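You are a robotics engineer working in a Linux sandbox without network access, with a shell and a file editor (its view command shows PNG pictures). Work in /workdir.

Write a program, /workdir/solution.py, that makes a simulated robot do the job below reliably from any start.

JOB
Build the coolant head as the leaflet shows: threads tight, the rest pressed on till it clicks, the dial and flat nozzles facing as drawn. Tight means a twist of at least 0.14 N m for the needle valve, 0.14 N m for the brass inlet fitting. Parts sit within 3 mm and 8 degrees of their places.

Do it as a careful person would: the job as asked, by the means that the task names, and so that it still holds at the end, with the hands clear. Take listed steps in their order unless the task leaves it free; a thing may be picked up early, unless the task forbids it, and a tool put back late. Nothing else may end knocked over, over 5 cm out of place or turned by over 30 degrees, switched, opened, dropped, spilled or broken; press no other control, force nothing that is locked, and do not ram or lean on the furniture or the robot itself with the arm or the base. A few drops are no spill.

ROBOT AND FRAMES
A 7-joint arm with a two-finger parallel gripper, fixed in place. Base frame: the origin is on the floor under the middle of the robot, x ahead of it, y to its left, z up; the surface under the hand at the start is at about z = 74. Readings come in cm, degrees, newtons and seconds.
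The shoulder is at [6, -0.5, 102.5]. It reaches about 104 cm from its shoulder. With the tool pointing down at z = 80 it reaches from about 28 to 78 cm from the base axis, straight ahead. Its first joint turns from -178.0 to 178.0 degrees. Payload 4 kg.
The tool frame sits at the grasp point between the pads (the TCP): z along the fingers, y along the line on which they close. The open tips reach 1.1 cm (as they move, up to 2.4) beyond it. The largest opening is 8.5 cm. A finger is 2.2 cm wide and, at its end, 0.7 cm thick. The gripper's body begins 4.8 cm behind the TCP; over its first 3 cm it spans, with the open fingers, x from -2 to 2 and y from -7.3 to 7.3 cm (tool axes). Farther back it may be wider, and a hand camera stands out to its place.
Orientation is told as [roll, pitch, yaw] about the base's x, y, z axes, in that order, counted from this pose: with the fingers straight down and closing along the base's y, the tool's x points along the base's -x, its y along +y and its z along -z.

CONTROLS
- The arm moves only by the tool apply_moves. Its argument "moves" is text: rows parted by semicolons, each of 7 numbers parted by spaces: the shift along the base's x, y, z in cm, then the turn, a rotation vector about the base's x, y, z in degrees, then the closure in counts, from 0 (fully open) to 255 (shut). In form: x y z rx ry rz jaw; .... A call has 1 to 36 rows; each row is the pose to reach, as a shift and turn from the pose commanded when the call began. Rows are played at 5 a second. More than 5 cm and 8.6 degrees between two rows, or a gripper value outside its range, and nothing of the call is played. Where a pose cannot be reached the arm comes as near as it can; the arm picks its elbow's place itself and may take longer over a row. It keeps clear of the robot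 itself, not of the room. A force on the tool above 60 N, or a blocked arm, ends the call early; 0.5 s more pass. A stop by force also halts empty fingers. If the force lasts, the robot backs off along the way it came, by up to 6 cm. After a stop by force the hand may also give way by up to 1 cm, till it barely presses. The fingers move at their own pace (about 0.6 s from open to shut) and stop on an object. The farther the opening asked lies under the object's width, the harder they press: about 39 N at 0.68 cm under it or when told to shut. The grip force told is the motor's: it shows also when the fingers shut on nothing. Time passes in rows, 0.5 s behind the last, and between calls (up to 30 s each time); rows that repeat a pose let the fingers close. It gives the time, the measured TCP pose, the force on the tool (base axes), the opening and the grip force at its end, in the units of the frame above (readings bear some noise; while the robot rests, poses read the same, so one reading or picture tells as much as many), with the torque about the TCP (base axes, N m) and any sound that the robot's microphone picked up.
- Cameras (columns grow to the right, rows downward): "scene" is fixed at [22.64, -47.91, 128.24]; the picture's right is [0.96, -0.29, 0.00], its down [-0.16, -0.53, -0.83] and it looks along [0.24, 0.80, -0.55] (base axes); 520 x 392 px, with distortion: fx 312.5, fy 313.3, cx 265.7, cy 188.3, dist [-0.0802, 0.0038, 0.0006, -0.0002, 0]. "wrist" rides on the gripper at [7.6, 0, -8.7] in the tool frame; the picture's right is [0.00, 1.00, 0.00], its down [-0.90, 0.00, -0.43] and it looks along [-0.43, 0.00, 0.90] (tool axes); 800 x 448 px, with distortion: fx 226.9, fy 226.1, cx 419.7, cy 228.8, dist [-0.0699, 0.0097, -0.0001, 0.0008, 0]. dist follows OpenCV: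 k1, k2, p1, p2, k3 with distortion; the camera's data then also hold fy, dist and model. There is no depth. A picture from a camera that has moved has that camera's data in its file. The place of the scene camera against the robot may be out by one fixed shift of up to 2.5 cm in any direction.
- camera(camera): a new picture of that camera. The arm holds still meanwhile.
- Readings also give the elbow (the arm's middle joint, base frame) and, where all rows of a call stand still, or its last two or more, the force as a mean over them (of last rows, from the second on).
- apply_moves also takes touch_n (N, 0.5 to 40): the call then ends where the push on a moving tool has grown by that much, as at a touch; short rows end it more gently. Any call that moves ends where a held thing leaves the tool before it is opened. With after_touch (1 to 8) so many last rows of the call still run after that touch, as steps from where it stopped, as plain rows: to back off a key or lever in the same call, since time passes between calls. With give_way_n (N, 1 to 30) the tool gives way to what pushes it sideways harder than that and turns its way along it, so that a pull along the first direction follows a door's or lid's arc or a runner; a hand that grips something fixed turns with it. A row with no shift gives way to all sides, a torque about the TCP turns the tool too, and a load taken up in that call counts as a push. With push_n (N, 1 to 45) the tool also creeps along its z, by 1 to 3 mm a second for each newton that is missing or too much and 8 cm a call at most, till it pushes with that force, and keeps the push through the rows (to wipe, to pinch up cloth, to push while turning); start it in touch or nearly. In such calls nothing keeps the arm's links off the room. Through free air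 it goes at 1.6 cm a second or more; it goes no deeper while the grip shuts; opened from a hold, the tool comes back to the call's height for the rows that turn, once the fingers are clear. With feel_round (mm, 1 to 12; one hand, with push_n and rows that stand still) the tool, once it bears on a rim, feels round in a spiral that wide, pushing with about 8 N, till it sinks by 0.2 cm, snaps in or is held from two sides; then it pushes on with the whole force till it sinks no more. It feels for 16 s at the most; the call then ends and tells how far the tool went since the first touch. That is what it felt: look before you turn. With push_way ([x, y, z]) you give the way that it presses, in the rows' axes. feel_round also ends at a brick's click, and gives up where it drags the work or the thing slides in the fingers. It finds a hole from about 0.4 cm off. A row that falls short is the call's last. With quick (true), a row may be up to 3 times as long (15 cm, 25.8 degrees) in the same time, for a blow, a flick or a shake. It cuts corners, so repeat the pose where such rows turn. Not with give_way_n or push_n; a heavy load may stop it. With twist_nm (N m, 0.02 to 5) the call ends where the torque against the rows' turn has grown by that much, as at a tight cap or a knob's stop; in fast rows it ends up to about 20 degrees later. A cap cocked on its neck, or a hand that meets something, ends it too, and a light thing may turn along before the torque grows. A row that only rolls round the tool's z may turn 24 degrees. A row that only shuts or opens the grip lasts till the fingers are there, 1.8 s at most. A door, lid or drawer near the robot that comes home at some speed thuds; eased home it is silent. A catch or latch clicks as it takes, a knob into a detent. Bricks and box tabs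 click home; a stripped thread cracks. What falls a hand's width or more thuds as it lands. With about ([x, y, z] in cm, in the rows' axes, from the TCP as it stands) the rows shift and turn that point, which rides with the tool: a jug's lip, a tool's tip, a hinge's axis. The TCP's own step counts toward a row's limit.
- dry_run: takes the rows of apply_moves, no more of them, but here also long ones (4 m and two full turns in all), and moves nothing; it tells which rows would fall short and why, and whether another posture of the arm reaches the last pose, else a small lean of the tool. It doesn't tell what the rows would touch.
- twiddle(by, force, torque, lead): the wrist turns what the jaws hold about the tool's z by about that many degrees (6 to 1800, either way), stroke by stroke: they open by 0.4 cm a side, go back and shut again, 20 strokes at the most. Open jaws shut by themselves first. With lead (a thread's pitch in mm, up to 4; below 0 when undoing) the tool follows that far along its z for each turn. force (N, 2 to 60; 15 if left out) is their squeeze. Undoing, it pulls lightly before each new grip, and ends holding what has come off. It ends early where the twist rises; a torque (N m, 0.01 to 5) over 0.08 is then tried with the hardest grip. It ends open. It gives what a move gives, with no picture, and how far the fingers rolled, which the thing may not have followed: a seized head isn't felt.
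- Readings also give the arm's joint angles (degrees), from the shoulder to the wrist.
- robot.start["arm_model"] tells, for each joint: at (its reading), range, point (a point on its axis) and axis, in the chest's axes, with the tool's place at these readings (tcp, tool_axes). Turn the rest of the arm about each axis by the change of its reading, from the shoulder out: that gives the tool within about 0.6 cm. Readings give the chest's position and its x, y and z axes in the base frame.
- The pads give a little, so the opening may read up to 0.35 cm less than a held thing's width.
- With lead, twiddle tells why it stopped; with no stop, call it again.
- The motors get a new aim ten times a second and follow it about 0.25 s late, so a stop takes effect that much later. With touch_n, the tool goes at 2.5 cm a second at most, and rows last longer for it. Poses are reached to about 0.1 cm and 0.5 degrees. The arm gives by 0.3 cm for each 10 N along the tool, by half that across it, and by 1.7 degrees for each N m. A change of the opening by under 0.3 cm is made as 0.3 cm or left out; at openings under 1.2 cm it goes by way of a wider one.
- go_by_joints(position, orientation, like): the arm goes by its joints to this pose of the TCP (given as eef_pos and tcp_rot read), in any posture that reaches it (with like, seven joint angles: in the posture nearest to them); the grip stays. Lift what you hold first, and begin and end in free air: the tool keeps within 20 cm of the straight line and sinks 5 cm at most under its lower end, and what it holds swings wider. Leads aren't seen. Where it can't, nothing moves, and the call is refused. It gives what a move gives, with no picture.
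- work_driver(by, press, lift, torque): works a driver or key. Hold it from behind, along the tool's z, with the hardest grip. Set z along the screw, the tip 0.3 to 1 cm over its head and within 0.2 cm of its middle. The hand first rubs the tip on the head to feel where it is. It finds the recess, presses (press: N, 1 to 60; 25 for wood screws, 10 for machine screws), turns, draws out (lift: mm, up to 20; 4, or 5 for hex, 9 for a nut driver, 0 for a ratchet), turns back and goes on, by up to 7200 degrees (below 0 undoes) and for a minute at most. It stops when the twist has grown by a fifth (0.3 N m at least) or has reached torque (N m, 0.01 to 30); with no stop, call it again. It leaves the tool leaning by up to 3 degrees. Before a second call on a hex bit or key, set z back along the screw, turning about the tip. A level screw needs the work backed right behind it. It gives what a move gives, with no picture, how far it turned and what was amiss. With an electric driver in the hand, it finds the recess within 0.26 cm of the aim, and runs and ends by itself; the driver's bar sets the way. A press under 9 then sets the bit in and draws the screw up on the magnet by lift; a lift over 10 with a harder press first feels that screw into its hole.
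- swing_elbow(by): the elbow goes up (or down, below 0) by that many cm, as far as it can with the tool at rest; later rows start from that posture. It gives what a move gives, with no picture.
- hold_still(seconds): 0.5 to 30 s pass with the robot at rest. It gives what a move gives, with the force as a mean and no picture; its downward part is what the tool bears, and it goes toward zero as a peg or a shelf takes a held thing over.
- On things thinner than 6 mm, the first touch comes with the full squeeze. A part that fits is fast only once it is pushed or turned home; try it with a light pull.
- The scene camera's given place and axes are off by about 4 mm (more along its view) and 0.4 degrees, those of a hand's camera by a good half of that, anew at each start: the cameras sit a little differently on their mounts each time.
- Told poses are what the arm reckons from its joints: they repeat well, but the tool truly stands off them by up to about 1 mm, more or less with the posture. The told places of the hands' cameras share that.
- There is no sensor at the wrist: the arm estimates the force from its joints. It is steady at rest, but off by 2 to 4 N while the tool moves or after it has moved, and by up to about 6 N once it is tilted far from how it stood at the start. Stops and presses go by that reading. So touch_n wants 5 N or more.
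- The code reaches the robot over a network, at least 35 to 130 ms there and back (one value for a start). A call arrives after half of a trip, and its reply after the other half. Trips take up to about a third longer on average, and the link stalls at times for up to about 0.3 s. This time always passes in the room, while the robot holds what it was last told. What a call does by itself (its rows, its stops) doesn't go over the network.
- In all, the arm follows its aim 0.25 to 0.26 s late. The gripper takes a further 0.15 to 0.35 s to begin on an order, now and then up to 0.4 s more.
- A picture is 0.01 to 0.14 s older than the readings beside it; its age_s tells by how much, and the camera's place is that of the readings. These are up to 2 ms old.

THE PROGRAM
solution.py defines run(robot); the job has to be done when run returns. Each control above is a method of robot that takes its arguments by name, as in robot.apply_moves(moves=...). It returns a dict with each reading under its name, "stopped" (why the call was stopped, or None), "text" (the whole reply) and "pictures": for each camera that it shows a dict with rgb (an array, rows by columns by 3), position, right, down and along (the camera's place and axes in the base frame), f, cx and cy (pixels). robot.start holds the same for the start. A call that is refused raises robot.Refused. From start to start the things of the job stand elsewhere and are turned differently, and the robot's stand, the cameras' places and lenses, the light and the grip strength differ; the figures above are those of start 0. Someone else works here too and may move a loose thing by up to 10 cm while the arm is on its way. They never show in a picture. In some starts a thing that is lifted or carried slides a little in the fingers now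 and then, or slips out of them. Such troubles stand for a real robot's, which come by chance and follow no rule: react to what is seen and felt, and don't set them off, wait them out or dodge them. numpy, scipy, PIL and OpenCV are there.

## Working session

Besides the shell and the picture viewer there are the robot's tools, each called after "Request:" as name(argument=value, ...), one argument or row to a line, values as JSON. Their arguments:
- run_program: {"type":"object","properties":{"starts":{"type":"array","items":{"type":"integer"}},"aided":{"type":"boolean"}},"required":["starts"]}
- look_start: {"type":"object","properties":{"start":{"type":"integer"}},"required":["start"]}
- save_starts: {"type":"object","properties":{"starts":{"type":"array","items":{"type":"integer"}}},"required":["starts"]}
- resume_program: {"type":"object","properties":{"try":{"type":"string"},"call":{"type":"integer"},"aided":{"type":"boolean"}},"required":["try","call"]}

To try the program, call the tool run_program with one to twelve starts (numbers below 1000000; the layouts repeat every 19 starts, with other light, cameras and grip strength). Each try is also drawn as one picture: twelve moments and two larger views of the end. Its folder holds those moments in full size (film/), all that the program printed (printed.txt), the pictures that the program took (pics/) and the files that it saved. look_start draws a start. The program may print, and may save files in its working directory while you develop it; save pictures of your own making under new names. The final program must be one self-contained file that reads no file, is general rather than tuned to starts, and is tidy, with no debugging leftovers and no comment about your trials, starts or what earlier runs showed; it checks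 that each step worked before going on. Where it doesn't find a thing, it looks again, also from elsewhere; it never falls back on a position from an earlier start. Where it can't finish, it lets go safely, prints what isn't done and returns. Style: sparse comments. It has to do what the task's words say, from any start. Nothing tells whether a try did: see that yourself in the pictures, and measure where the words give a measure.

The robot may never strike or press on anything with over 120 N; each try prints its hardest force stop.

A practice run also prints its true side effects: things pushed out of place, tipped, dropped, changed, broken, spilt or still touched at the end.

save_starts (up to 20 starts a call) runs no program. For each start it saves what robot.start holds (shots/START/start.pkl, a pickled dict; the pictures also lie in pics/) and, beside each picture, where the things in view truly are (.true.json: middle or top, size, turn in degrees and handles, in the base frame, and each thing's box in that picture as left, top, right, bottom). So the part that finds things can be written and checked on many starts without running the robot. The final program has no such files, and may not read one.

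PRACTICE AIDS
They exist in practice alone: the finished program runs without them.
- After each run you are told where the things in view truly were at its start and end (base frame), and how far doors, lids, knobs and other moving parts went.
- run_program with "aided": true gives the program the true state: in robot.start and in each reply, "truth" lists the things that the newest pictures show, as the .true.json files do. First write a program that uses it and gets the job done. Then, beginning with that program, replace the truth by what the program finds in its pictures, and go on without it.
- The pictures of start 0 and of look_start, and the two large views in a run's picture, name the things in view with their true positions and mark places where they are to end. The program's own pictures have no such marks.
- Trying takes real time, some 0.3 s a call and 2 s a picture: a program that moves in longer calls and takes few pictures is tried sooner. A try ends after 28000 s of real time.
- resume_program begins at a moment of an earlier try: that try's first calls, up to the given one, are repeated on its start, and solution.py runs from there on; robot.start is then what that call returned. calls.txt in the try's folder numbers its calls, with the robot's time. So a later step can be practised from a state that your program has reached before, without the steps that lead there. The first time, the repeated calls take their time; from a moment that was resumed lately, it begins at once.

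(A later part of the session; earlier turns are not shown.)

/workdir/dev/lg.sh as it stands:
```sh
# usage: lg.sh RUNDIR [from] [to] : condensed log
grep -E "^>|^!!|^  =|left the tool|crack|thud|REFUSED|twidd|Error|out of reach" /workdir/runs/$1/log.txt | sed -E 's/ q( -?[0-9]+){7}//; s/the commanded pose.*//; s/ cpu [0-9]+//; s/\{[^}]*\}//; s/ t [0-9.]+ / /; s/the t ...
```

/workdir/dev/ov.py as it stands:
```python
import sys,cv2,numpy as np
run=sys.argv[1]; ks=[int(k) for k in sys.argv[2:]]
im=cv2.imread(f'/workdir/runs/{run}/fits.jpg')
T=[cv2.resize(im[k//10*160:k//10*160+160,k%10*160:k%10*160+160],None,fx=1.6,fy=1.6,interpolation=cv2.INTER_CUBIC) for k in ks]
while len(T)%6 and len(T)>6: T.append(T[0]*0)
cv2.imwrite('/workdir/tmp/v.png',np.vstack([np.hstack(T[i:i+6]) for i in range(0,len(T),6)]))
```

Request:
run_program(
  starts=[58,60,61,64,65,66],
)

```text
start 58: the program ran to its end; ended at 1705 s after 648 calls; force stops 0; side effects: none; picture: runs/037_start58/film.png
truly, at the start (base frame, cm): needle valve middle [46.8, 39.7, 75.1], turned -103.0 degrees; needle valve middle [64.5, 63.3, 75.1], turned 110.0 degrees; needle valve middle [45.9, 59.7, 75.1], turned 160.0 degrees; needle valve middle [69.0, 31.7, 75.1], turned -84.0 degrees; brass inlet fitting middle [58.1, 59.7, 75.2], turned 166.0 degrees; black stopper middle [39.7, 31.8, 75.0], turned -163.0 degrees; pressure gauge middle [63.1, 33.3, 75.1], turned -53.0 degrees; stub coolant hose middle [66.8, 11.1, 75.0], turned -20.0 degrees; short coolant hose middle [60.8, -1.0, 79.6], turned -97.0 degrees; medium coolant hose middle [58.9, -15.3, 81.1], turned -97.0 degrees; long coolant hose middle [60.1, -5.8, 82.5], turned -97.0 degrees; needle nozzle middle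 [69.8, 1.7, 74.7], turned -39.0 degrees; round nozzle middle [44.3, -29.2, 74.9], turned -25.0 degrees; flat nozzle middle [58.2, 25.3, 74.8], turned 29.0 degrees; fan nozzle middle [58.4, -27.9, 74.8], turned 47.0 degrees; hose block middle [60.1, -5.8, 75.2], turned -97.0 degrees
truly, at the end (base frame, cm): needle valve middle [49.2, 22.7, 78.3], turned -127.0 degrees; needle valve middle [49.2, 17.3, 78.3], turned -92.0 degrees; needle valve middle [49.2, 28.1, 78.3], turned 178.0 degrees; needle valve middle [49.2, 11.9, 78.3], turned -113.0 degrees; brass inlet fitting middle [51.5, 33.5, 78.8], turned -150.0 degrees; black stopper middle [49.2, 6.5, 77.4], turned -117.0 degrees; pressure gauge middle [53.8, 6.5, 79.4], turned -90.0 degrees; stub coolant hose middle [53.8, 28.1, 79.2], turned -27.0 degrees; short coolant hose middle [53.8, 22.7, 80.7], turned 7.0 degrees; medium coolant hose middle [53.8, 17.3, 82.1], turned 97.0 degrees; long coolant hose middle [53.8, 11.9, 83.6], turned 97.0 degrees; needle nozzle middle [53.8, 28.1, 84.3], turned 150.0 degrees; round nozzle middle [53.8, 22.7, 86.3], turned 179.0 degrees; flat nozzle middle [53.8, 17.3, 89.4], turned 90.0 degrees; fan nozzle middle [53.8, 11.9, 92.3], turned 89.0 degrees; hose block middle [60.1, -5.8, 75.2], turned -97.0 degrees
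the coolant head is built

start 60: the program ran to its end; ended at 1739 s after 682 calls; force stops 0; side effects: none; picture: runs/037_start60/film.png
truly, at the start (base frame, cm): needle valve middle [67.3, 25.2, 75.1], turned 58.0 degrees; needle valve middle [51.5, 24.4, 75.1], turned 121.0 degrees; needle valve middle [76.0, 6.5, 75.1], turned 63.0 degrees; needle valve middle [52.8, 40.1, 75.1], turned 24.0 degrees; brass inlet fitting middle [76.9, 14.8, 75.2], turned 12.0 degrees; black stopper middle [75.9, 44.4, 75.0], turned -125.0 degrees; pressure gauge middle [80.0, -11.1, 75.1], turned -148.0 degrees; stub coolant hose middle [63.1, -13.9, 75.0], turned -96.0 degrees; short coolant hose middle [72.0, -10.2, 79.6], turned -90.0 degrees; medium coolant hose middle [72.0, -24.6, 81.1], turned -90.0 degrees; long coolant hose middle [72.0, -15.0, 82.5], turned -90.0 degrees; needle nozzle middle [81.1, -29.0, 74.7], turned 177.0 degrees; round nozzle middle [52.2, -32.1, 74.9], turned -83.0 degrees; flat nozzle middle [51.5, 4.0, 74.8], turned -151.0 degrees; fan nozzle middle [64.2, -32.4, 74.8], turned 115.0 degrees; valve block middle [66.0, 39.5, 75.2], turned -90.0 degrees
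truly, at the end (base frame, cm): needle valve middle [59.2, 1.9, 78.3], turned -129.0 degrees; needle valve middle [59.2, 12.7, 78.3], turned -161.0 degrees; needle valve middle [59.2, 7.3, 78.3], turned -161.0 degrees; needle valve middle [59.2, 18.1, 78.3], turned -152.0 degrees; brass inlet fitting middle [61.5, 23.5, 78.8], turned -150.0 degrees; black stopper middle [59.2, -3.5, 77.4], turned -176.0 degrees; pressure gauge middle [63.8, -3.5, 79.4], turned -89.0 degrees; stub coolant hose middle [63.8, 18.1, 79.2], turned -58.0 degrees; short coolant hose middle [63.8, 12.7, 80.7], turned 0.0 degrees; medium coolant hose middle [63.8, 7.3, 82.1], turned -16.0 degrees; long coolant hose middle [63.8, 1.9, 83.6], turned -92.0 degrees; needle nozzle middle [63.7, 18.1, 84.3], turned -177.0 degrees; round nozzle middle [63.8, 12.7, 86.3], turned -165.0 degrees; flat nozzle middle [63.8, 7.3, 89.4], turned 90.0 degrees; fan nozzle middle [63.8, 1.9, 92.3], turned 90.0 degrees; hose block middle [72.0, -15.0, 75.2], turned -90.0 degrees
trying again: the inlet fitting is not where it was
the coolant head is built

start 61: the program ran to its end; ended at 1708 s after 649 calls; force stops 0; side effects: none; picture: runs/037_start61/film.png
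truly, at the start (base frame, cm): needle valve middle [46.7, 36.7, 75.1], turned 133.0 degrees; needle valve middle [47.1, 31.4, 75.1], turned 166.0 degrees; needle valve middle [59.2, 46.4, 75.1], turned -171.0 degrees; needle valve middle [48.6, 21.3, 75.1], turned 11.0 degrees; brass inlet fitting middle [72.4, 17.7, 75.2], turned 18.0 degrees; black stopper middle [66.9, 49.0, 75.0], turned -84.0 degrees; pressure gauge middle [63.6, -30.3, 75.1], turned -162.0 degrees; stub coolant hose middle [45.1, -14.4, 75.0], turned -77.0 degrees; short coolant hose middle [65.9, -5.5, 79.6], turned -102.0 degrees; medium coolant hose middle [62.8, -19.5, 81.1], turned -102.0 degrees; long coolant hose middle [64.8, -10.1, 82.5], turned -102.0 degrees; needle nozzle middle [53.7, -32.0, 74.7], turned 119.0 degrees; round nozzle middle [51.8, -42.8, 74.9], turned -166.0 degrees; flat nozzle middle [73.8, 7.3, 74.8], turned 103.0 degrees; fan nozzle middle [44.0, -32.5, 74.8], turned -156.0 degrees; hose block middle [64.8, -10.1, 75.2], turned -102.0 degrees
truly, at the end (base frame, cm): needle valve middle [54.2, 2.3, 78.3], turned -131.0 degrees; needle valve middle [54.2, 7.7, 78.3], turned -120.0 degrees; needle valve middle [54.2, -3.1, 78.3], turned -144.0 degrees; needle valve middle [54.2, 13.1, 78.3], turned -115.0 degrees; brass inlet fitting middle [56.5, 18.5, 78.8], turned -135.0 degrees; black stopper middle [54.2, -8.5, 77.4], turned -164.0 degrees; pressure gauge middle [58.8, -8.5, 79.4], turned -90.0 degrees; stub coolant hose middle [58.8, 13.1, 79.2], turned -164.0 degrees; short coolant hose middle [58.8, 7.7, 80.7], turned -12.0 degrees; medium coolant hose middle [58.8, 2.3, 82.1], turned 3.0 degrees; long coolant hose middle [58.8, -3.1, 83.6],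 turned -103.0 degrees; needle nozzle middle [58.8, 13.1, 84.3], turned 162.0 degrees; round nozzle middle [58.8, 7.7, 86.3], turned 177.0 degrees; flat nozzle middle [58.8, 2.3, 89.4], turned 90.0 degrees; fan nozzle middle [58.8, -3.1, 92.3], turned 90.0 degrees; hose block middle [64.8, -10.1, 75.2], turned -102.0 degrees
the coolant head is built

start 64: the program ran to its end; ended at 1999 s after 806 calls; force stops 0; side effects: none; picture: runs/037_start64/film.png
truly, at the start (base frame, cm): needle valve middle [49.4, 47.8, 75.1], turned 41.0 degrees; needle valve middle [60.6, 28.6, 75.1], turned 172.0 degrees; needle valve middle [71.0, 8.4, 75.1], turned -142.0 degrees; needle valve middle [63.6, 52.4, 75.1], turned 131.0 degrees; brass inlet fitting middle [67.8, 37.3, 75.2], turned 147.0 degrees; black stopper middle [74.2, 21.0, 75.0], turned 10.0 degrees; pressure gauge middle [67.1, 10.6, 75.1], turned -105.0 degrees; stub coolant hose middle [64.3, -24.8, 75.0], turned -64.0 degrees; short coolant hose middle [72.7, -7.7, 79.6], turned -94.0 degrees; medium coolant hose middle [71.8, -22.1, 81.1], turned -94.0 degrees; long coolant hose middle [72.4, -12.5, 82.5], turned -94.0 degrees; needle nozzle middle [71.5, 4.1, 74.7], turned 1.0 degrees; round nozzle middle [53.8, -34.9, 74.9], turned -85.0 degrees; flat nozzle middle [44.3, 12.0, 74.8], turned 52.0 degrees; fan nozzle middle [46.5, -24.4, 74.8], turned 33.0 degrees; valve block middle [59.6, 38.2, 75.2], turned -98.0 degrees
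truly, at the end (base frame, cm): needle valve middle [54.2, 18.1, 78.3], turned -154.0 degrees; needle valve middle [54.2, 1.9, 78.3], turned -107.0 degrees; needle valve middle [54.2, 7.3, 78.3], turned -115.0 degrees; needle valve middle [54.2, 12.7, 78.3], turned -146.0 degrees; brass inlet fitting middle [56.5, 23.5, 78.8], turned -149.0 degrees; black stopper middle [54.2, -3.5, 77.4], turned -139.0 degrees; pressure gauge middle [58.8, -3.5, 79.4], turned -90.0 degrees; stub coolant hose middle [58.8, 18.1, 79.2], turned 139.0 degrees; short coolant hose middle [58.8, 12.7, 80.7], turned -4.0 degrees; medium coolant hose middle [58.8, 7.3, 82.2], turned -29.0 degrees; long coolant hose middle [58.8, 1.9, 83.6], turned -100.0 degrees; needle nozzle middle [58.8, 18.1, 84.3], turned 157.0 degrees; round nozzle middle [58.8, 12.7, 86.3], turned 149.0 degrees; flat nozzle middle [58.8, 7.3, 89.6], turned 91.0 degrees; fan nozzle middle [58.8, 1.9, 92.3], turned 90.0 degrees; hose block middle [72.4, -12.5, 75.2], turned -94.0 degrees
trying again: the pressure gauge cannot be put in as it is held
the coolant head is built

start 65: the program ran to its end; ended at 2027 s after 866 calls; force stops 0; side effects: none; picture: runs/037_start65/film.png
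truly, at the start (base frame, cm): needle valve middle [45.6, 34.2, 75.1], turned -173.0 degrees; needle valve middle [43.8, 28.3, 75.1], turned -125.0 degrees; needle valve middle [70.4, 44.1, 75.1], turned -18.0 degrees; needle valve middle [46.1, 24.1, 75.1], turned 108.0 degrees; brass inlet fitting middle [66.4, 35.8, 75.2], turned -133.0 degrees; black stopper middle [59.1, 23.3, 75.0], turned 62.0 degrees; pressure gauge middle [66.9, 23.1, 75.1], turned 20.0 degrees; stub coolant hose middle [62.9, 13.3, 75.0], turned 159.0 degrees; short coolant hose middle [61.4, -7.9, 79.6], turned -105.0 degrees; medium coolant hose middle [57.6, -21.9, 81.1], turned -105.0 degrees; long coolant hose middle [60.1, -12.6, 82.5], turned -105.0 degrees; needle nozzle middle [80.1, -13.2, 74.7], turned -114.0 degrees; round nozzle middle [51.7, -29.9, 74.9], turned -157.0 degrees; flat nozzle middle [48.0, -14.8, 74.8], turned 95.0 degrees; fan nozzle middle [67.5, 7.3, 74.8], turned 165.0 degrees; hose block middle [60.1, -12.6, 75.2], turned -105.0 degrees
truly, at the end (base frame, cm): needle valve middle [49.2, 12.3, 78.3], turned -78.0 degrees; needle valve middle [49.2, 23.1, 78.3], turned 154.0 degrees; needle valve middle [49.2, 17.7, 78.3], turned -30.0 degrees; needle valve middle [49.2, 6.9, 78.3], turned -107.0 degrees; brass inlet fitting middle [51.5, 28.5, 78.8], turned 153.0 degrees; black stopper middle [49.2, 1.5, 77.4], turned -95.0 degrees; pressure gauge middle [53.8, 1.5, 79.4], turned -90.0 degrees; stub coolant hose middle [53.8, 23.1, 79.2], turned -61.0 degrees; short coolant hose middle [53.8, 17.7, 80.7], turned -16.0 degrees; medium coolant hose middle [53.8, 12.3, 82.1], turned 90.0 degrees; long coolant hose middle [53.8, 6.9, 83.6], turned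 91.0 degrees; needle nozzle middle [53.8, 23.0, 84.3], turned 157.0 degrees; round nozzle middle [53.8, 17.8, 86.3], turned 148.0 degrees; flat nozzle middle [53.8, 12.3, 89.4], turned 90.0 degrees; fan nozzle middle [53.8, 6.9, 92.3], turned 91.0 degrees; hose block middle [60.1, -12.6, 75.2], turned -105.0 degrees
trying again: the fan nozzle did not go into its seat
trying again: the fan nozzle did not go into its seat
trying again: the fan nozzle did not go into its seat
trying again: the fan nozzle did not go into its seat
trying again: the fan nozzle did not go into its seat
trying again: the fan nozzle did not go into its seat
trying again: the fan nozzle did not go into its seat
trying again: the fan nozzle did not go into its seat
trying again: the fan nozzle did not go into its seat
the coolant head is built

start 66: the program ran to its end; ended at 1833 s after 737 calls; force stops 0; side effects: none; picture: runs/037_start66/film.png
truly, at the start (base frame, cm): needle valve middle [48.4, 23.0, 75.1], turned 155.0 degrees; needle valve middle [68.9, 18.9, 75.1], turned -107.0 degrees; needle valve middle [53.6, 30.0, 75.1], turned 44.0 degrees; needle valve middle [65.7, 34.1, 75.1], turned -122.0 degrees; brass inlet fitting middle [67.3, 14.1, 75.2], turned 97.0 degrees; black stopper middle [70.7, -10.3, 75.0], turned -112.0 degrees; pressure gauge middle [53.5, -49.3, 75.1], turned -61.0 degrees; stub coolant hose middle [72.7, -57.9, 75.0], turned 154.0 degrees; short coolant hose middle [71.7, -26.2, 79.6], turned -90.0 degrees; medium coolant hose middle [71.8, -40.6, 81.1], turned -90.0 degrees; long coolant hose middle [71.8, -31.0, 82.5], turned -90.0 degrees; needle nozzle middle [63.7, -12.0, 74.7], turned 33.0 degrees; round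 nozzle middle [46.3, -55.2, 74.9], turned -93.0 degrees; flat nozzle middle [55.9, -34.4, 74.8], turned 35.0 degrees; fan nozzle middle [46.7, -37.7, 74.8], turned 147.0 degrees; valve block middle [59.5, 20.0, 75.2], turned -90.0 degrees
truly, at the end (base frame, cm): needle valve middle [54.2, -1.9, 78.3], turned 149.0 degrees; needle valve middle [54.2, -18.1, 78.3], turned 118.0 degrees; needle valve middle [54.2, -12.7, 78.3], turned -123.0 degrees; needle valve middle [54.2, -7.3, 78.3], turned -140.0 degrees; brass inlet fitting middle [56.5, 3.5, 78.8], turned 162.0 degrees; black stopper middle [54.2, -23.5, 77.4], turned -148.0 degrees; pressure gauge middle [58.8, -23.5, 79.4], turned -89.0 degrees; stub coolant hose middle [58.8, -1.9, 79.2], turned -166.0 degrees; short coolant hose middle [58.8, -7.3, 80.7], turned -31.0 degrees; medium coolant hose middle [58.8, -12.7, 82.1], turned -46.0 degrees; long coolant hose middle [58.8, -18.1, 83.6], turned -30.0 degrees; needle nozzle middle [58.8, -1.8, 84.3], turned 104.0 degrees; round nozzle middle [58.8, -7.3, 86.3], turned 135.0 degrees; flat nozzle middle [58.8, -12.7, 89.4], turned 89.0 degrees; fan nozzle middle [58.8, -18.1, 92.3], turned 91.0 degrees; hose block middle [71.8, -31.0, 75.2], turned -90.0 degrees
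trying again: the needle valve did not go into its seat
the coolant head is built
```

```bash
cd /workdir; s=65; n=$(sh dev/lg.sh 037_start$s | grep -n "take flat" | head -1 | cut -d: -f1); sh dev/lg.sh 037_start$s $n 999 | grep -v "lay_down\|refit\|^!!" | cut -c1-100; echo; sh dev/lg.sh 037_start64 | grep -A7 "take medium\|take flat\|square_up flat" | cut -c1-110
```

```text
> take flat nozzle G(r0.1 c2.2 t45 w2.1 o4.5 sq1)
 = inhand 38 flat nozzle like 0.88 -> 0.94 (0.95) lat 0.24 ax -0.09 turn 0.0
 = push 20 lat 0.01 rad 0.05 dz -0.88 CLICK Fz 20.0 sunk 0.71
 = letgo end [ 0.19 0.11 -0.71]
> square_up flat nozzle
> take fan nozzle G(r0.3 c0.0 t0 w4.0 o6.4 sq0)
> take fan nozzle G(r0.0 c1.8 t61 w2.1 o4.5 sq1)
 = inhand 42 fan nozzle like 0.79 -> 0.83 (0.88) lat 0.28 ax 0.15 turn 2.1
> take fan nozzle G(r0.0 c1.8 t61 w2.1 o4.5 sq1)
 = inhand 44 fan nozzle like 0.80 -> 0.81 (0.87) lat 0.29 ax 0.10 turn 1.6
> take fan nozzle G(r0.0 c1.8 t61 w2.1 o4.5 sq1)
 = inhand 46 fan nozzle like 0.81 -> 0.83 (0.88) lat 0.24 ax 0.08 turn 0.6
> take fan nozzle G(r0.0 c1.8 t61 w2.1 o4.5 sq1)
 = inhand 48 fan nozzle like 0.80 -> 0.82 (0.88) lat 0.28 ax 0.08 turn 1.4
> take fan nozzle G(r0.0 c1.8 t61 w2.1 o4.5 sq1)
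 = inhand 50 fan nozzle like 0.80 -> 0.82 (0.87) lat 0.25 ax 0.04 turn 1.2
> take fan nozzle G(r0.0 c1.8 t61 w2.1 o4.5 sq1)
 = inhand 52 fan nozzle like 0.79 -> 0.82 (0.87) lat 0.37 ax 0.02 turn 1.4
> take fan nozzle G(r0.0 c1.8 t61 w2.1 o4.5 sq1)
 = inhand 54 fan nozzle like 0.80 -> 0.82 (0.87) lat 0.28 ax -0.02 turn 0.9
> take fan nozzle G(r0.0 c1.8 t61 w2.1 o4.5 sq1)
 = inhand 56 fan nozzle like 0.79 -> 0.83 (0.88) lat 0.22 ax 0.16 turn 0.5
> take fan nozzle G(r0.0 c1.8 t61 w2.1 o4.5 sq1)
 = inhand 58 fan nozzle like 0.79 -> 0.82 (0.87) lat 0.28 ax 0.12 turn 1.8
> take fan nozzle G(r0.0 c1.8 t61 w2.1 o4.5 sq1)
 = inhand 60 fan nozzle like 0.81 -> 0.83 (0.88) lat 0.19 ax 0.08 turn 0.0
 = push 20 lat 0.02 rad -0.02 dz -0.50 Fz 20.1 sunk 0.67
 = push 20 feel lat 0.06 rad -0.02 dz -0.36 CLICK held Fz 2.6 sunk 1.02
 = letgo end [-0.14 0.13 -1.02]
> square_up fan nozzle
> square_up fan nozzle
> square_up flat nozzle

> take medium hose G(r0.0 c0.1 t0 w2.0 o4.4 sq1)
 = refit 38 medium hose like 0.96 sight 1.00 moved [ 0.14 -0.4 0. ] turn 2.9 
 = inhand 39 medium hose like 0.96 -> 0.97 (0.97) lat -0.10 ax -0.26 turn 0.4
 = push 10 feel lat 0.17 rad -0.47 dz -1.42 Fz 9.8 sunk 1.93
 = push 30 lat 0.04 rad -0.09 dz -0.07 Fz 29.0 sunk 2.00
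 = push 30 feel lat -0.58 rad 0.46 dz -0.08 Fz 9.6 sunk 2.08
 = push 42 lat 0.17 rad -0.59 dz -2.99 CLICK Fz 28.4 sunk 5.07
 = letgo end [ 0.87 0.16 -5.07]
--
> take flat nozzle G(r0.1 c0.0 t0 w2.1 o4.5 sq0)
 = refit 48 flat nozzle like 0.99 sight 1.00 moved [-0.02 -0.04 0. ] turn 0.1 
> lay_down
> take flat nozzle G(r0.0 c2.2 t51 w2.1 o4.5 sq1)
 = refit 49 flat nozzle like 0.99 sight 1.00 moved [0.03 0.06 0. ] turn 0.4 
 = inhand 50 flat nozzle like 0.95 -> 0.96 (0.98) lat 0.07 ax 0.00 turn 0.5
 = push 20 lat 0.11 rad 0.04 dz -0.71 CLICK Fz 19.3 sunk 0.84
 = letgo end [ 0.17 0.01 -0.84]
> square_up flat nozzle
 = refit 51 flat nozzle like 0.95 sight 0.97 moved [ 0.02 -0.13 0. ] turn 1.4 
> take fan nozzle G(r0.6 c1.9 t45 w2.1 o4.5 sq1)
 = refit 52 fan nozzle like 0.99 sight 1.00 moved [ 0.06 -0.04 0. ] turn 0.1 
 = inhand 53 fan nozzle like 0.76 -> 0.78 (0.85) lat 0.15 ax 0.12 turn 0.1
 = push 20 lat 0.01 rad 0.03 dz -0.93 CLICK Fz 19.0 sunk 1.03
 = letgo end [-0.03 0.07 -1.03]
> square_up fan nozzle
--
> square_up flat nozzle
 = refit 56 flat nozzle like 0.88 sight 0.62 moved [ 0.05 -0.06 0. ] turn 8.8 
```

```bash
cd /workdir; sh dev/lg.sh 037_start65 | grep "inhand" | sed -E 's/.*inhand [0-9]+ (\w+).*lat ([-0-9.]+).*/\1 \2/' | tr '\n' ';'; echo; grep -A12 "inhand 44" runs/037_start65/log.txt | cut -c1-200 | head -8; python3 dev/ov.py 037_start65 34 36 38 42 44 60
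```

```text
valve 0.15;valve -0.07;valve 0.04;valve 0.13;inlet 0.09;stopper 0.07;pressure -0.04;stub -0.04;short -0.06;medium 0.22;long 0.20;needle 0.46;round 0.34;flat 0.24;fan 0.28;fan 0.29;fan 0.24;fan 0.28;fan 0.25;fan 0.37;fan 0.28;fan 0.22;fan 0.28;fan 0.19;
  = inhand 44 fan nozzle like 0.80 -> 0.81 (0.87) lat 0.29 ax 0.10 turn 1.6
   #611 apply 4r [0.18 -0.18 -1.89 -1.14 -1.14 0.07 255] {'touch_n': 8} t 1602.8 p 52.99 5.67 92.94 q -16 22 1 126 -82 38 -47 F 1.7 2.1 1.8 gap 2.08
   #612 apply 1r [0.04 -0.01 -0.17 0 0 0 255]  t 1603.6 p 53.09 5.66 92.89 q -16 22 1 126 -82 38 -47 F 1.7 1.4 3.0 gap 2.08
   #613 apply 7r [0 0 -1.3 0 0 0 255] {'touch_n': 6} t 1604.8 p 53.08 5.63 92.87 q -16 22 1 126 -82 38 -47 F 0.9 1.0 3.9 gap 2.08 stopped in row 3: the force on the tool changed by as much as was aske
   #614 apply 3r [0 0 2.5 0 0 0 255]  t 1606.0 p 53.03 5.64 95.36 q -15 19 2 124 -76 40 -55 F 1.5 1.6 2.6 gap 2.08
!! insert the fan nozzle did not go into its seat
> back_off cpu 81
   #615 apply 4r [0 0 4.5 0 0 0 255]  t 1607.4 p 53.09 5.67 99.86 q -14 13 4 120 -66 43 -68 F 0.2 2.1 1.5 gap 2.08
```

View /workdir/tmp/v.png

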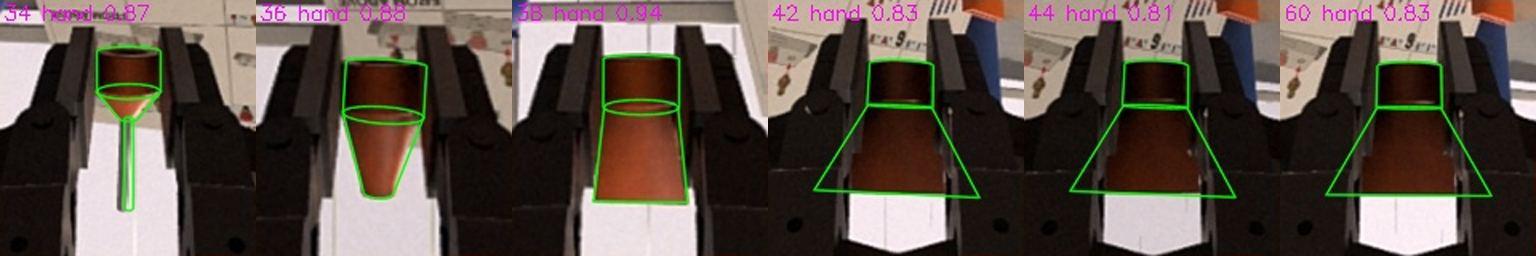

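```bash
cd /workdir; grep -A4 "inhand [456][0-9] fan" runs/037_start65/log.txt | grep "touch_n': 6" | cut -c1-150; echo; grep -h "apply.*'touch_n': 6" runs/03[017]_start*/log.txt runs/029*/log.txt | grep "\[0 0 -1.3 " | sed -E 's/.*F [-0-9.]+ [-0-9.]+ ([-0-9.]+) gap [0-9.]+ ?(stopped in row [0-9]+)?.*/\2/' | sort | uniq -c;  grep -A5 "inhand 60 fan" runs/037_start65/log.txt | cut -c1-170 | tail -5; grep -B0 -A4 "inhand 38 flat" runs/037_start65/log.txt | cut -c1-170 | tail -3
```

```text
   #587 apply 7r [0 0 -1.3 0 0 0 255] {'touch_n': 6} t 1561.8 p 53.09 5.7 92.88 q -16 22 1 126 -84 39 -44 F 0.9 1.2 2.9 gap 2.08 stopped in row 4: the
   #613 apply 7r [0 0 -1.3 0 0 0 255] {'touch_n': 6} t 1604.8 p 53.08 5.63 92.87 q -16 22 1 126 -82 38 -47 F 0.9 1.0 3.9 gap 2.08 stopped in row 3: th
   #639 apply 7r [0 0 -1.3 0 0 0 255] {'touch_n': 6} t 1648.0 p 53.03 5.69 92.84 q -17 23 0 125 -82 39 -47 F 2.6 2.2 3.5 gap 2.08 stopped in row 4: th
   #665 apply 7r [0 0 -1.3 0 0 0 255] {'touch_n': 6} t 1691.2 p 53.05 5.64 92.85 q -17 22 0 126 -83 38 -46 F 1.3 1.1 3.7 gap 2.08 stopped in row 3: th
   #691 apply 7r [0 0 -1.3 0 0 0 255] {'touch_n': 6} t 1734.4 p 52.99 5.71 92.84 q -17 22 1 126 -83 39 -46 F -0.3 1.2 3.1 gap 2.08 stopped in row 4: t
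   #717 apply 7r [0 0 -1.3 0 0 0 255] {'touch_n': 6} t 1777.8 p 53.11 5.6 92.87 q -17 22 0 126 -83 38 -46 F 0.7 1.0 5.0 gap 2.08 stopped in row 3: the
   #743 apply 7r [0 0 -1.3 0 0 0 255] {'touch_n': 6} t 1821.0 p 52.96 5.61 92.81 q -16 23 2 126 -83 40 -46 F -0.8 1.3 2.8 gap 2.08 stopped in row 3: t
   #769 apply 7r [0 0 -1.3 0 0 0 255] {'touch_n': 6} t 1864.7 p 53.02 5.63 92.85 q -16 23 2 126 -82 40 -46 F 1.1 1.5 3.0 gap 2.08 stopped in row 3: th
   #795 apply 7r [0 0 -1.3 0 0 0 255] {'touch_n': 6} t 1907.8 p 53.04 5.67 92.87 q -17 22 0 126 -83 38 -45 F -0.7 2.2 5.4 gap 2.08 stopped in row 4: t
   #821 apply 7r [0 0 -1.3 0 0 0 255] {'touch_n': 6} t 1951.4 p 52.85 5.79 92.12 q -17 24 1 126 -82 40 -46 F -1.7 2.1 4.4 gap 2.08 stopped in row 6: t

      1 
      5 stopped in row 3
      9 stopped in row 4
     13 stopped in row 5
     17 stopped in row 6
     30 stopped in row 7
   #819 apply 4r [0.13 -0.13 -1.9 -0.03 -0.03 -0.15 255] {'touch_n': 8} t 1948.9 p 52.89 5.67 92.9 q -17 23 1 125 -81 40 -48 F 0.6 1.5 2.1 gap 2.08
   #820 apply 1r [0.06 0.01 -0.2 0 0 0 255]  t 1949.7 p 52.95 5.7 92.76 q -17 23 1 125 -81 40 -48 F -0.5 2.1 3.6 gap 2.08
   #821 apply 7r [0 0 -1.3 0 0 0 255] {'touch_n': 6} t 1951.4 p 52.85 5.79 92.12 q -17 24 1 126 -82 40 -46 F -1.7 2.1 4.4 gap 2.08 stopped in row 6: the force on the tool
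   #822 apply 12r [0 0 0 0 0 0 255] {'push_n': 20, 'push_way': [0, 0, -1]} t 1954.4 p 52.82 5.79 91.62 q -18 25 0 126 -85 40 -42 F -6.6 2.1 17.4 gap 2.08
  = push 20  lat 0.02 rad -0.02 dz -0.50   Fz 20.1 sunk 0.67
   #530 apply 1r [0.07 0.04 -0.2 0 0 0 255]  t 1454.5 p 52.36 12.95 89.78 q 49 39 0 125 92 59 18 F 1.8 2.8 3.2 gap 2.08
   #531 apply 7r [0 0 -1.3 0 0 0 255] {'touch_n': 6} t 1456.1 p 52.38 13.08 89.5 q 49 40 0 125 92 59 17 F 1.4 3.2 3.4 gap 2.08 stopped in row 5: the force on the tool cha
   #532 apply 12r [0 0 0 0 0 0 255] {'push_n': 20, 'push_way': [0, 0, -1]} t 1459.1 p 52.43 13.07 88.62 q 49 42 0 125 94 60 14 F 0.9 4.9 15.9 gap 2.08 heard: snap
```

```bash
cd /workdir; wc -l src/*.py; cat src/h_hand.py
```

```text
  252 src/a_geom.py
  242 src/b_view.py
  164 src/c_arm.py
  329 src/d_bench.py
   92 src/e_plan.py
  242 src/f_grasp.py
  170 src/g_scout.py
  272 src/h_hand.py
  157 src/z_job.py
 1920 total


# ---------------------------------------------------------------- handling parts

TIGHT = 0.3
LEAD = 1.5
LEAST_ROLL = 500
PIVOTING = (STOPPER, HOSES[0])  # these tip over between the pads when they are dragged on a rim


class Hand:
    """Takes parts, lays them down, puts them in their seats and makes them fast."""

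    def __init__(self, scout, planner):
        self.scout, self.planner, self.pilot = scout, planner, scout.pilot
        self.arm, self.bench = scout.arm, scout.bench
        self.part = self.grip = None

    def lower(self, tool, slack=0.3):
        """Goes down to a pose, stopping at a touch; True if it got near enough."""
        self.arm.slide(tool, step=0.5, touch_n=8)
        return self.arm.pose.p[2] - tool.p[2] < slack and apart(self.arm.pose.p, tool.p) < 0.4

    def rise(self, height=HOVER):
        self.arm.slide(self.arm.goal + Z * height, step=1.2)

    def hover(self, part, tool, opening, *then):
        """Brings the hand over a pose, as wide open as there is room for, and looks at the part from there."""
        above, relief = tool + Z * HOVER, self.bench.relief()
        gap = next((gap for gap in (7.5, 5.5) if gap > opening and self.planner.squeeze(relief, above, gap) < 0.6), opening)
        self.pilot.travel(above, tool, *then, gap=gap)
        self.scout.refit(part)

    def holding(self):
        """Raises if the part has left the fingers."""
        if abs(self.arm.gap - self.grip.width) > 0.5:
            self.arm.play([self.arm.goal] * 3)
        if self.arm.gap < 0.4:
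            part = self.let_go(3.0)
            part.lose()
            self.rise()
            raise Trouble(f"the {part.kind.name} slipped out")

    def let_go(self, gap):
        part, self.part = self.part, None
        part.pose, part.held, part.propped = self.arm.pose * part.held, None, False
        self.arm.fingers(min(gap, FULL_GAP))
        return part

    def take(self, part, seat, grip):
        arm, name = self.arm, part.kind.name
        for _ in range(3):
            seen_from = grip.tool
            self.planner.tried.append(seen_from)
            self.hover(part, grip.tool, grip.opening)
            self.planner.tried.pop()
            grip = self.planner.grip(part, seat, seen_from)
            if not grip:
                raise Trouble(f"the {name} cannot be gripped")
            if apart(grip.tool.p, seen_from.p) < 3 and turn_between(grip.tool.R, seen_from.R) < 30:
                break
        self.planner.tried.append(grip.tool)
        if arm.near(grip.tool + Z * HOVER, 1.0, 6):
            arm.fingers(grip.opening)
            arm.slide(grip.tool + Z * HOVER)
        else:
            self.pilot.travel(grip.tool + Z * HOVER, grip.tool, gap=grip.opening)
        if not self.lower(grip.tool):
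            raise Trouble(f"the fingers met something by the {name}")
        arm.fingers(0)
        if arm.gap < 0.5 or arm.gap > grip.width + 1.0:
            arm.fingers(grip.opening)
            raise Trouble(f"the fingers missed the {name}")
        miss = arm.pose.inv() * grip.tool
        part.held = grip.held = Pose(spin(Y * rotvec(miss.R)[1]), miss.p * [1, 0, 1]) * grip.held
        self.part, self.grip = part, grip
        self.rise()
        self.holding()
        if self.as_planned():
            self.planner.tried.pop()

    def as_planned(self):
        return -0.4 < self.arm.gap - self.grip.width < 0.25

    def lay_down(self):
        arm, kind = self.arm, self.part.kind
        self.holding()
        tool = self.planner.laying(self.part, self.grip)
        self.planner.tried.append(tool)
        self.pilot.travel(tool + Z * HOVER, tool)
        self.holding()
        arm.slide(tool + Z * 1.5, step=0.5, touch_n=8) and arm.slide(tool, step=0.25, touch_n=6)
        part = self.let_go(arm.gap + 1.6)
        part.pose, part.fresh = dropped(kind, part.pose, self.bench.table), False
        self.rise()
        self.planner.tried.pop()

    def drag(self, part, start, end, gap):
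        arm = self.arm
        self.planner.tried.append(start)
        self.pilot.travel(start + Z * HOVER, start, end, gap=gap)
        if self.lower(start + Z * 0.8) and not arm.slide(start - Z * 1.0, step=0.1, touch_n=5):
            self.push(6)
            arm.slide(arm.goal + (end.p - start.p), step=0.18, push_n=6, push_way=[0, 0, -1])
            arm.fingers(gap and gap + 0.6)
        self.rise()
        part.lose()

    def set_down_here(self):
        self.lower(self.arm.goal - Z * (self.arm.goal.p[2] - self.bench.table))
        self.let_go(self.arm.gap + 1.6)
        self.rise()

    def push(self, force, **options):
        self.arm.play([self.arm.goal] * 12, push_n=force, push_way=[0, 0, -1], **options)

    def over_seat(self, seat):
        """Brings the held part's end just over the mouth of its seat; returns how deep it can go from there."""
        arm, part, grip = self.arm, self.part, self.grip
        _, tool, depth = self.planner.seating(part, grip, seat)
        for _ in range(3):
            if not tool:
                break
            self.planner.tried.append(tool)
            self.pilot.travel(tool + Z * 2.5, tool - Z * depth)
            self.holding()
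            if not self.as_planned():
                break
            self.planner.tried.pop()
            part.held = grip.held = self.scout.in_hand(part)
            pose = arm.pose * part.held
            upright = Pose(spin(Z * azimuth(pose.R[:, 0])), seat.p + Z * 0.6) * part.held.inv()
            if angle(pose.R[:, 2], Z) > 6 or abs(pose.p[2] - seat.p[2] - 2.5) > 0.5:
                _, tool, depth = self.planner.seating(part, grip, seat)
            elif arm.slide(upright, step=0.5, touch_n=8):
                arm.slide(arm.goal + (seat.p + Z * 0.4 - (arm.pose * part.held).p))
                return depth
        raise Trouble(f"the {part.kind.name} cannot be put in as it is held")

    def sunk(self, seat):
        self.holding()
        return seat.p[2] - (self.arm.pose * self.part.held).p[2]

    def peck(self, seat, depth):
        """Tries the end at spots round its aim, lifting in between, and stays at the one where it sinks deepest."""
        arm, depths = self.arm, []
        spots = [arm.goal] + [arm.goal + 0.18 * spin(Z * turn) @ arm.goal.R[:, 1] for turn in (0, 60, -60, 120, -120, 180)]
        for k in range(len(spots) + 1):
            spot = spots[k if k < len(spots) else np.argmax(depths)]
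            if k:
                arm.slide(arm.goal + Z * 0.4, spot, step=0.4)
            arm.slide(spot - Z * (0.4 + depth), step=0.15, touch_n=9)
            depths.append(self.sunk(seat))
            if depths[-1] > 0.45:
                return

    def enter(self, seat, spiral):
        """Lets the held part into its seat, and presses it home if the grip allows; False if it did not go in."""
        arm, part, kind = self.arm, self.part, self.part.kind
        depth = self.over_seat(seat)
        loose = min(depth, loose_depth(kind))
        arm.clicked = False
        if kind in PIVOTING:
            self.peck(seat, depth)
        else:
            arm.slide(arm.goal - Z * (0.4 + depth), step=0.2, touch_n=6)
        if loose and self.sunk(seat) < loose - 0.25:
            self.push(10, feel_round=spiral)
        if self.sunk(seat) < (0.6 * loose or -0.4):
            return False
        if depth == kind.depth and kind not in (*THREADED, GAUGE):
            part.fast = self.press_home(kind, lambda: self.sunk(seat))
            return part.fast
        return self.sunk(seat) < (loose if kind in THREADED else kind.depth) + 0.6 and apart((arm.pose * part.held).p, seat.p) < 0.55

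    def insert(self, seat):
        """A part held endwise shows in the picture how it has shifted, and so gets further tries."""
        arm, part, kind = self.arm, self.part, self.part.kind
        for spiral in (5, 8, 11) if endwise(part.held) else (5,):
            if self.enter(seat, spiral):
                break
            self.rise(2.5)
        else:
            raise Trouble(f"the {kind.name} did not go into its seat")
        pose = Pose(spin(Z * azimuth((arm.pose * part.held).R[:, 0])), seat.p - Z * (kind.depth if part.fast else self.sunk(seat)))
        self.let_go(breadth(kind, part.held) + 1.2)
        part.pose, part.seat = pose, seat
        self.rise()
        if kind is GAUGE:
            self.scout.find_dial(part)

    def press_home(self, kind, sunk):
        """Presses till the part clicks; without a click it has to be deep enough and to stand a light pull."""
        arm, force = self.arm, 20 if kind in NOZZLES else 30
        for more, options in ((0, {}), (0, {"feel_round": 5}), (12, {})):
            if not arm.clicked:
                self.push(force + more, **options)
        if arm.clicked or sunk() < kind.depth - 0.3:
            return arm.clicked
        start = arm.goal
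        resists = not arm.slide(start + Z * 0.8, step=0.1, touch_n=6)
        arm.slide(start, step=0.2, touch_n=20)
        return resists

    def come_down_on(self, part, opening):
        """Brings the open fingers round a part that stands in its seat; returns the poses that turn it to face its way."""
        kind, seat = part.kind, part.seat
        way = self.planner.from_above(part, opening)
        self.hover(part, way[0], opening, *way[1:])
        if apart(part.pose.p, seat.p) > 0.8:
            part.lose()
            raise Trouble(f"the {kind.name} has left its seat")
        part.pose = Pose(part.pose.R, np.r_[seat.p[:2], part.pose.p[2]])
        way = self.planner.from_above(part, opening)
        self.pilot.travel(way[0] + Z * HOVER, *way, gap=opening)
        if not self.lower(way[0]):
            self.planner.tried.append(way[0])
            raise Trouble(f"the fingers met something by the {kind.name}")
        return way[1:]

    def pinch_and_turn(self, way):
        self.arm.fingers(0)
        return self.arm.gap > 0.5 and self.arm.slide(*way, turn=5)

    def fasten(self, part):
        """Takes a part that stands loose in its seat from above, and screws or presses it home."""
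        arm, kind, seat = self.arm, part.kind, part.seat
        opening = standing_width(kind) + 1.6
        way = self.come_down_on(part, opening)
        start, loose, arm.clicked = arm.pose.p[2], seat.p[2] - part.pose.p[2], False
        if kind in THREADED:
            part.fast = self.tighten(part)
        elif self.pinch_and_turn(way):
            part.fast = self.press_home(kind, lambda: loose + start - arm.pose.p[2])
            part.pose = Pose(seat.R, part.pose.p)
        arm.fingers(opening)
        self.rise()
        if not part.fast:
            raise Trouble(f"the {kind.name} did not go home")
        part.pose = seat - Z * kind.depth

    def square_up(self, part):
        """Pinches a flat nozzle's faces, which lines it up with the pads, and turns it to face as drawn."""
        turned = self.pinch_and_turn(self.come_down_on(part, 3.2)) and self.arm.gap < 1.6
        self.arm.fingers(3.2)
        self.rise()
        if not turned:
            raise Trouble(f"the {part.kind.name} could not be turned")
        part.pose = part.seat - Z * part.kind.depth

    def tighten(self, part):
        """Screws a part in till it is tight. One that binds long before its thread is used up is undone again."""
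        arm = self.arm
        for _ in range(3):
            part.rolled += arm.twiddle(by=1800, force=15, torque=TIGHT, lead=LEAD)
            if arm.stopped:
                break
        tight = arm.said("rose to the torque", "turns too hard")
        if tight and part.rolled < LEAST_ROLL:
            arm.twiddle(by=-part.rolled - 90, force=30, lead=-LEAD)
            part.rolled, tight = 0.0, False
        return tight

    def back_off(self):
        """Gets the hand off the work after something has gone wrong."""
        if self.part:
            with contextlib.suppress(Trouble):
                self.holding()
        elif self.arm.jaw == closure(0):
            self.arm.fingers(min(self.arm.gap + 1.5, FULL_GAP))
        if not self.bench.relief().clear(self.arm.pose(hand_skin(round(self.arm.gap, 1))[0]) - Z * 3 * bool(self.part)):
            self.rise()
```

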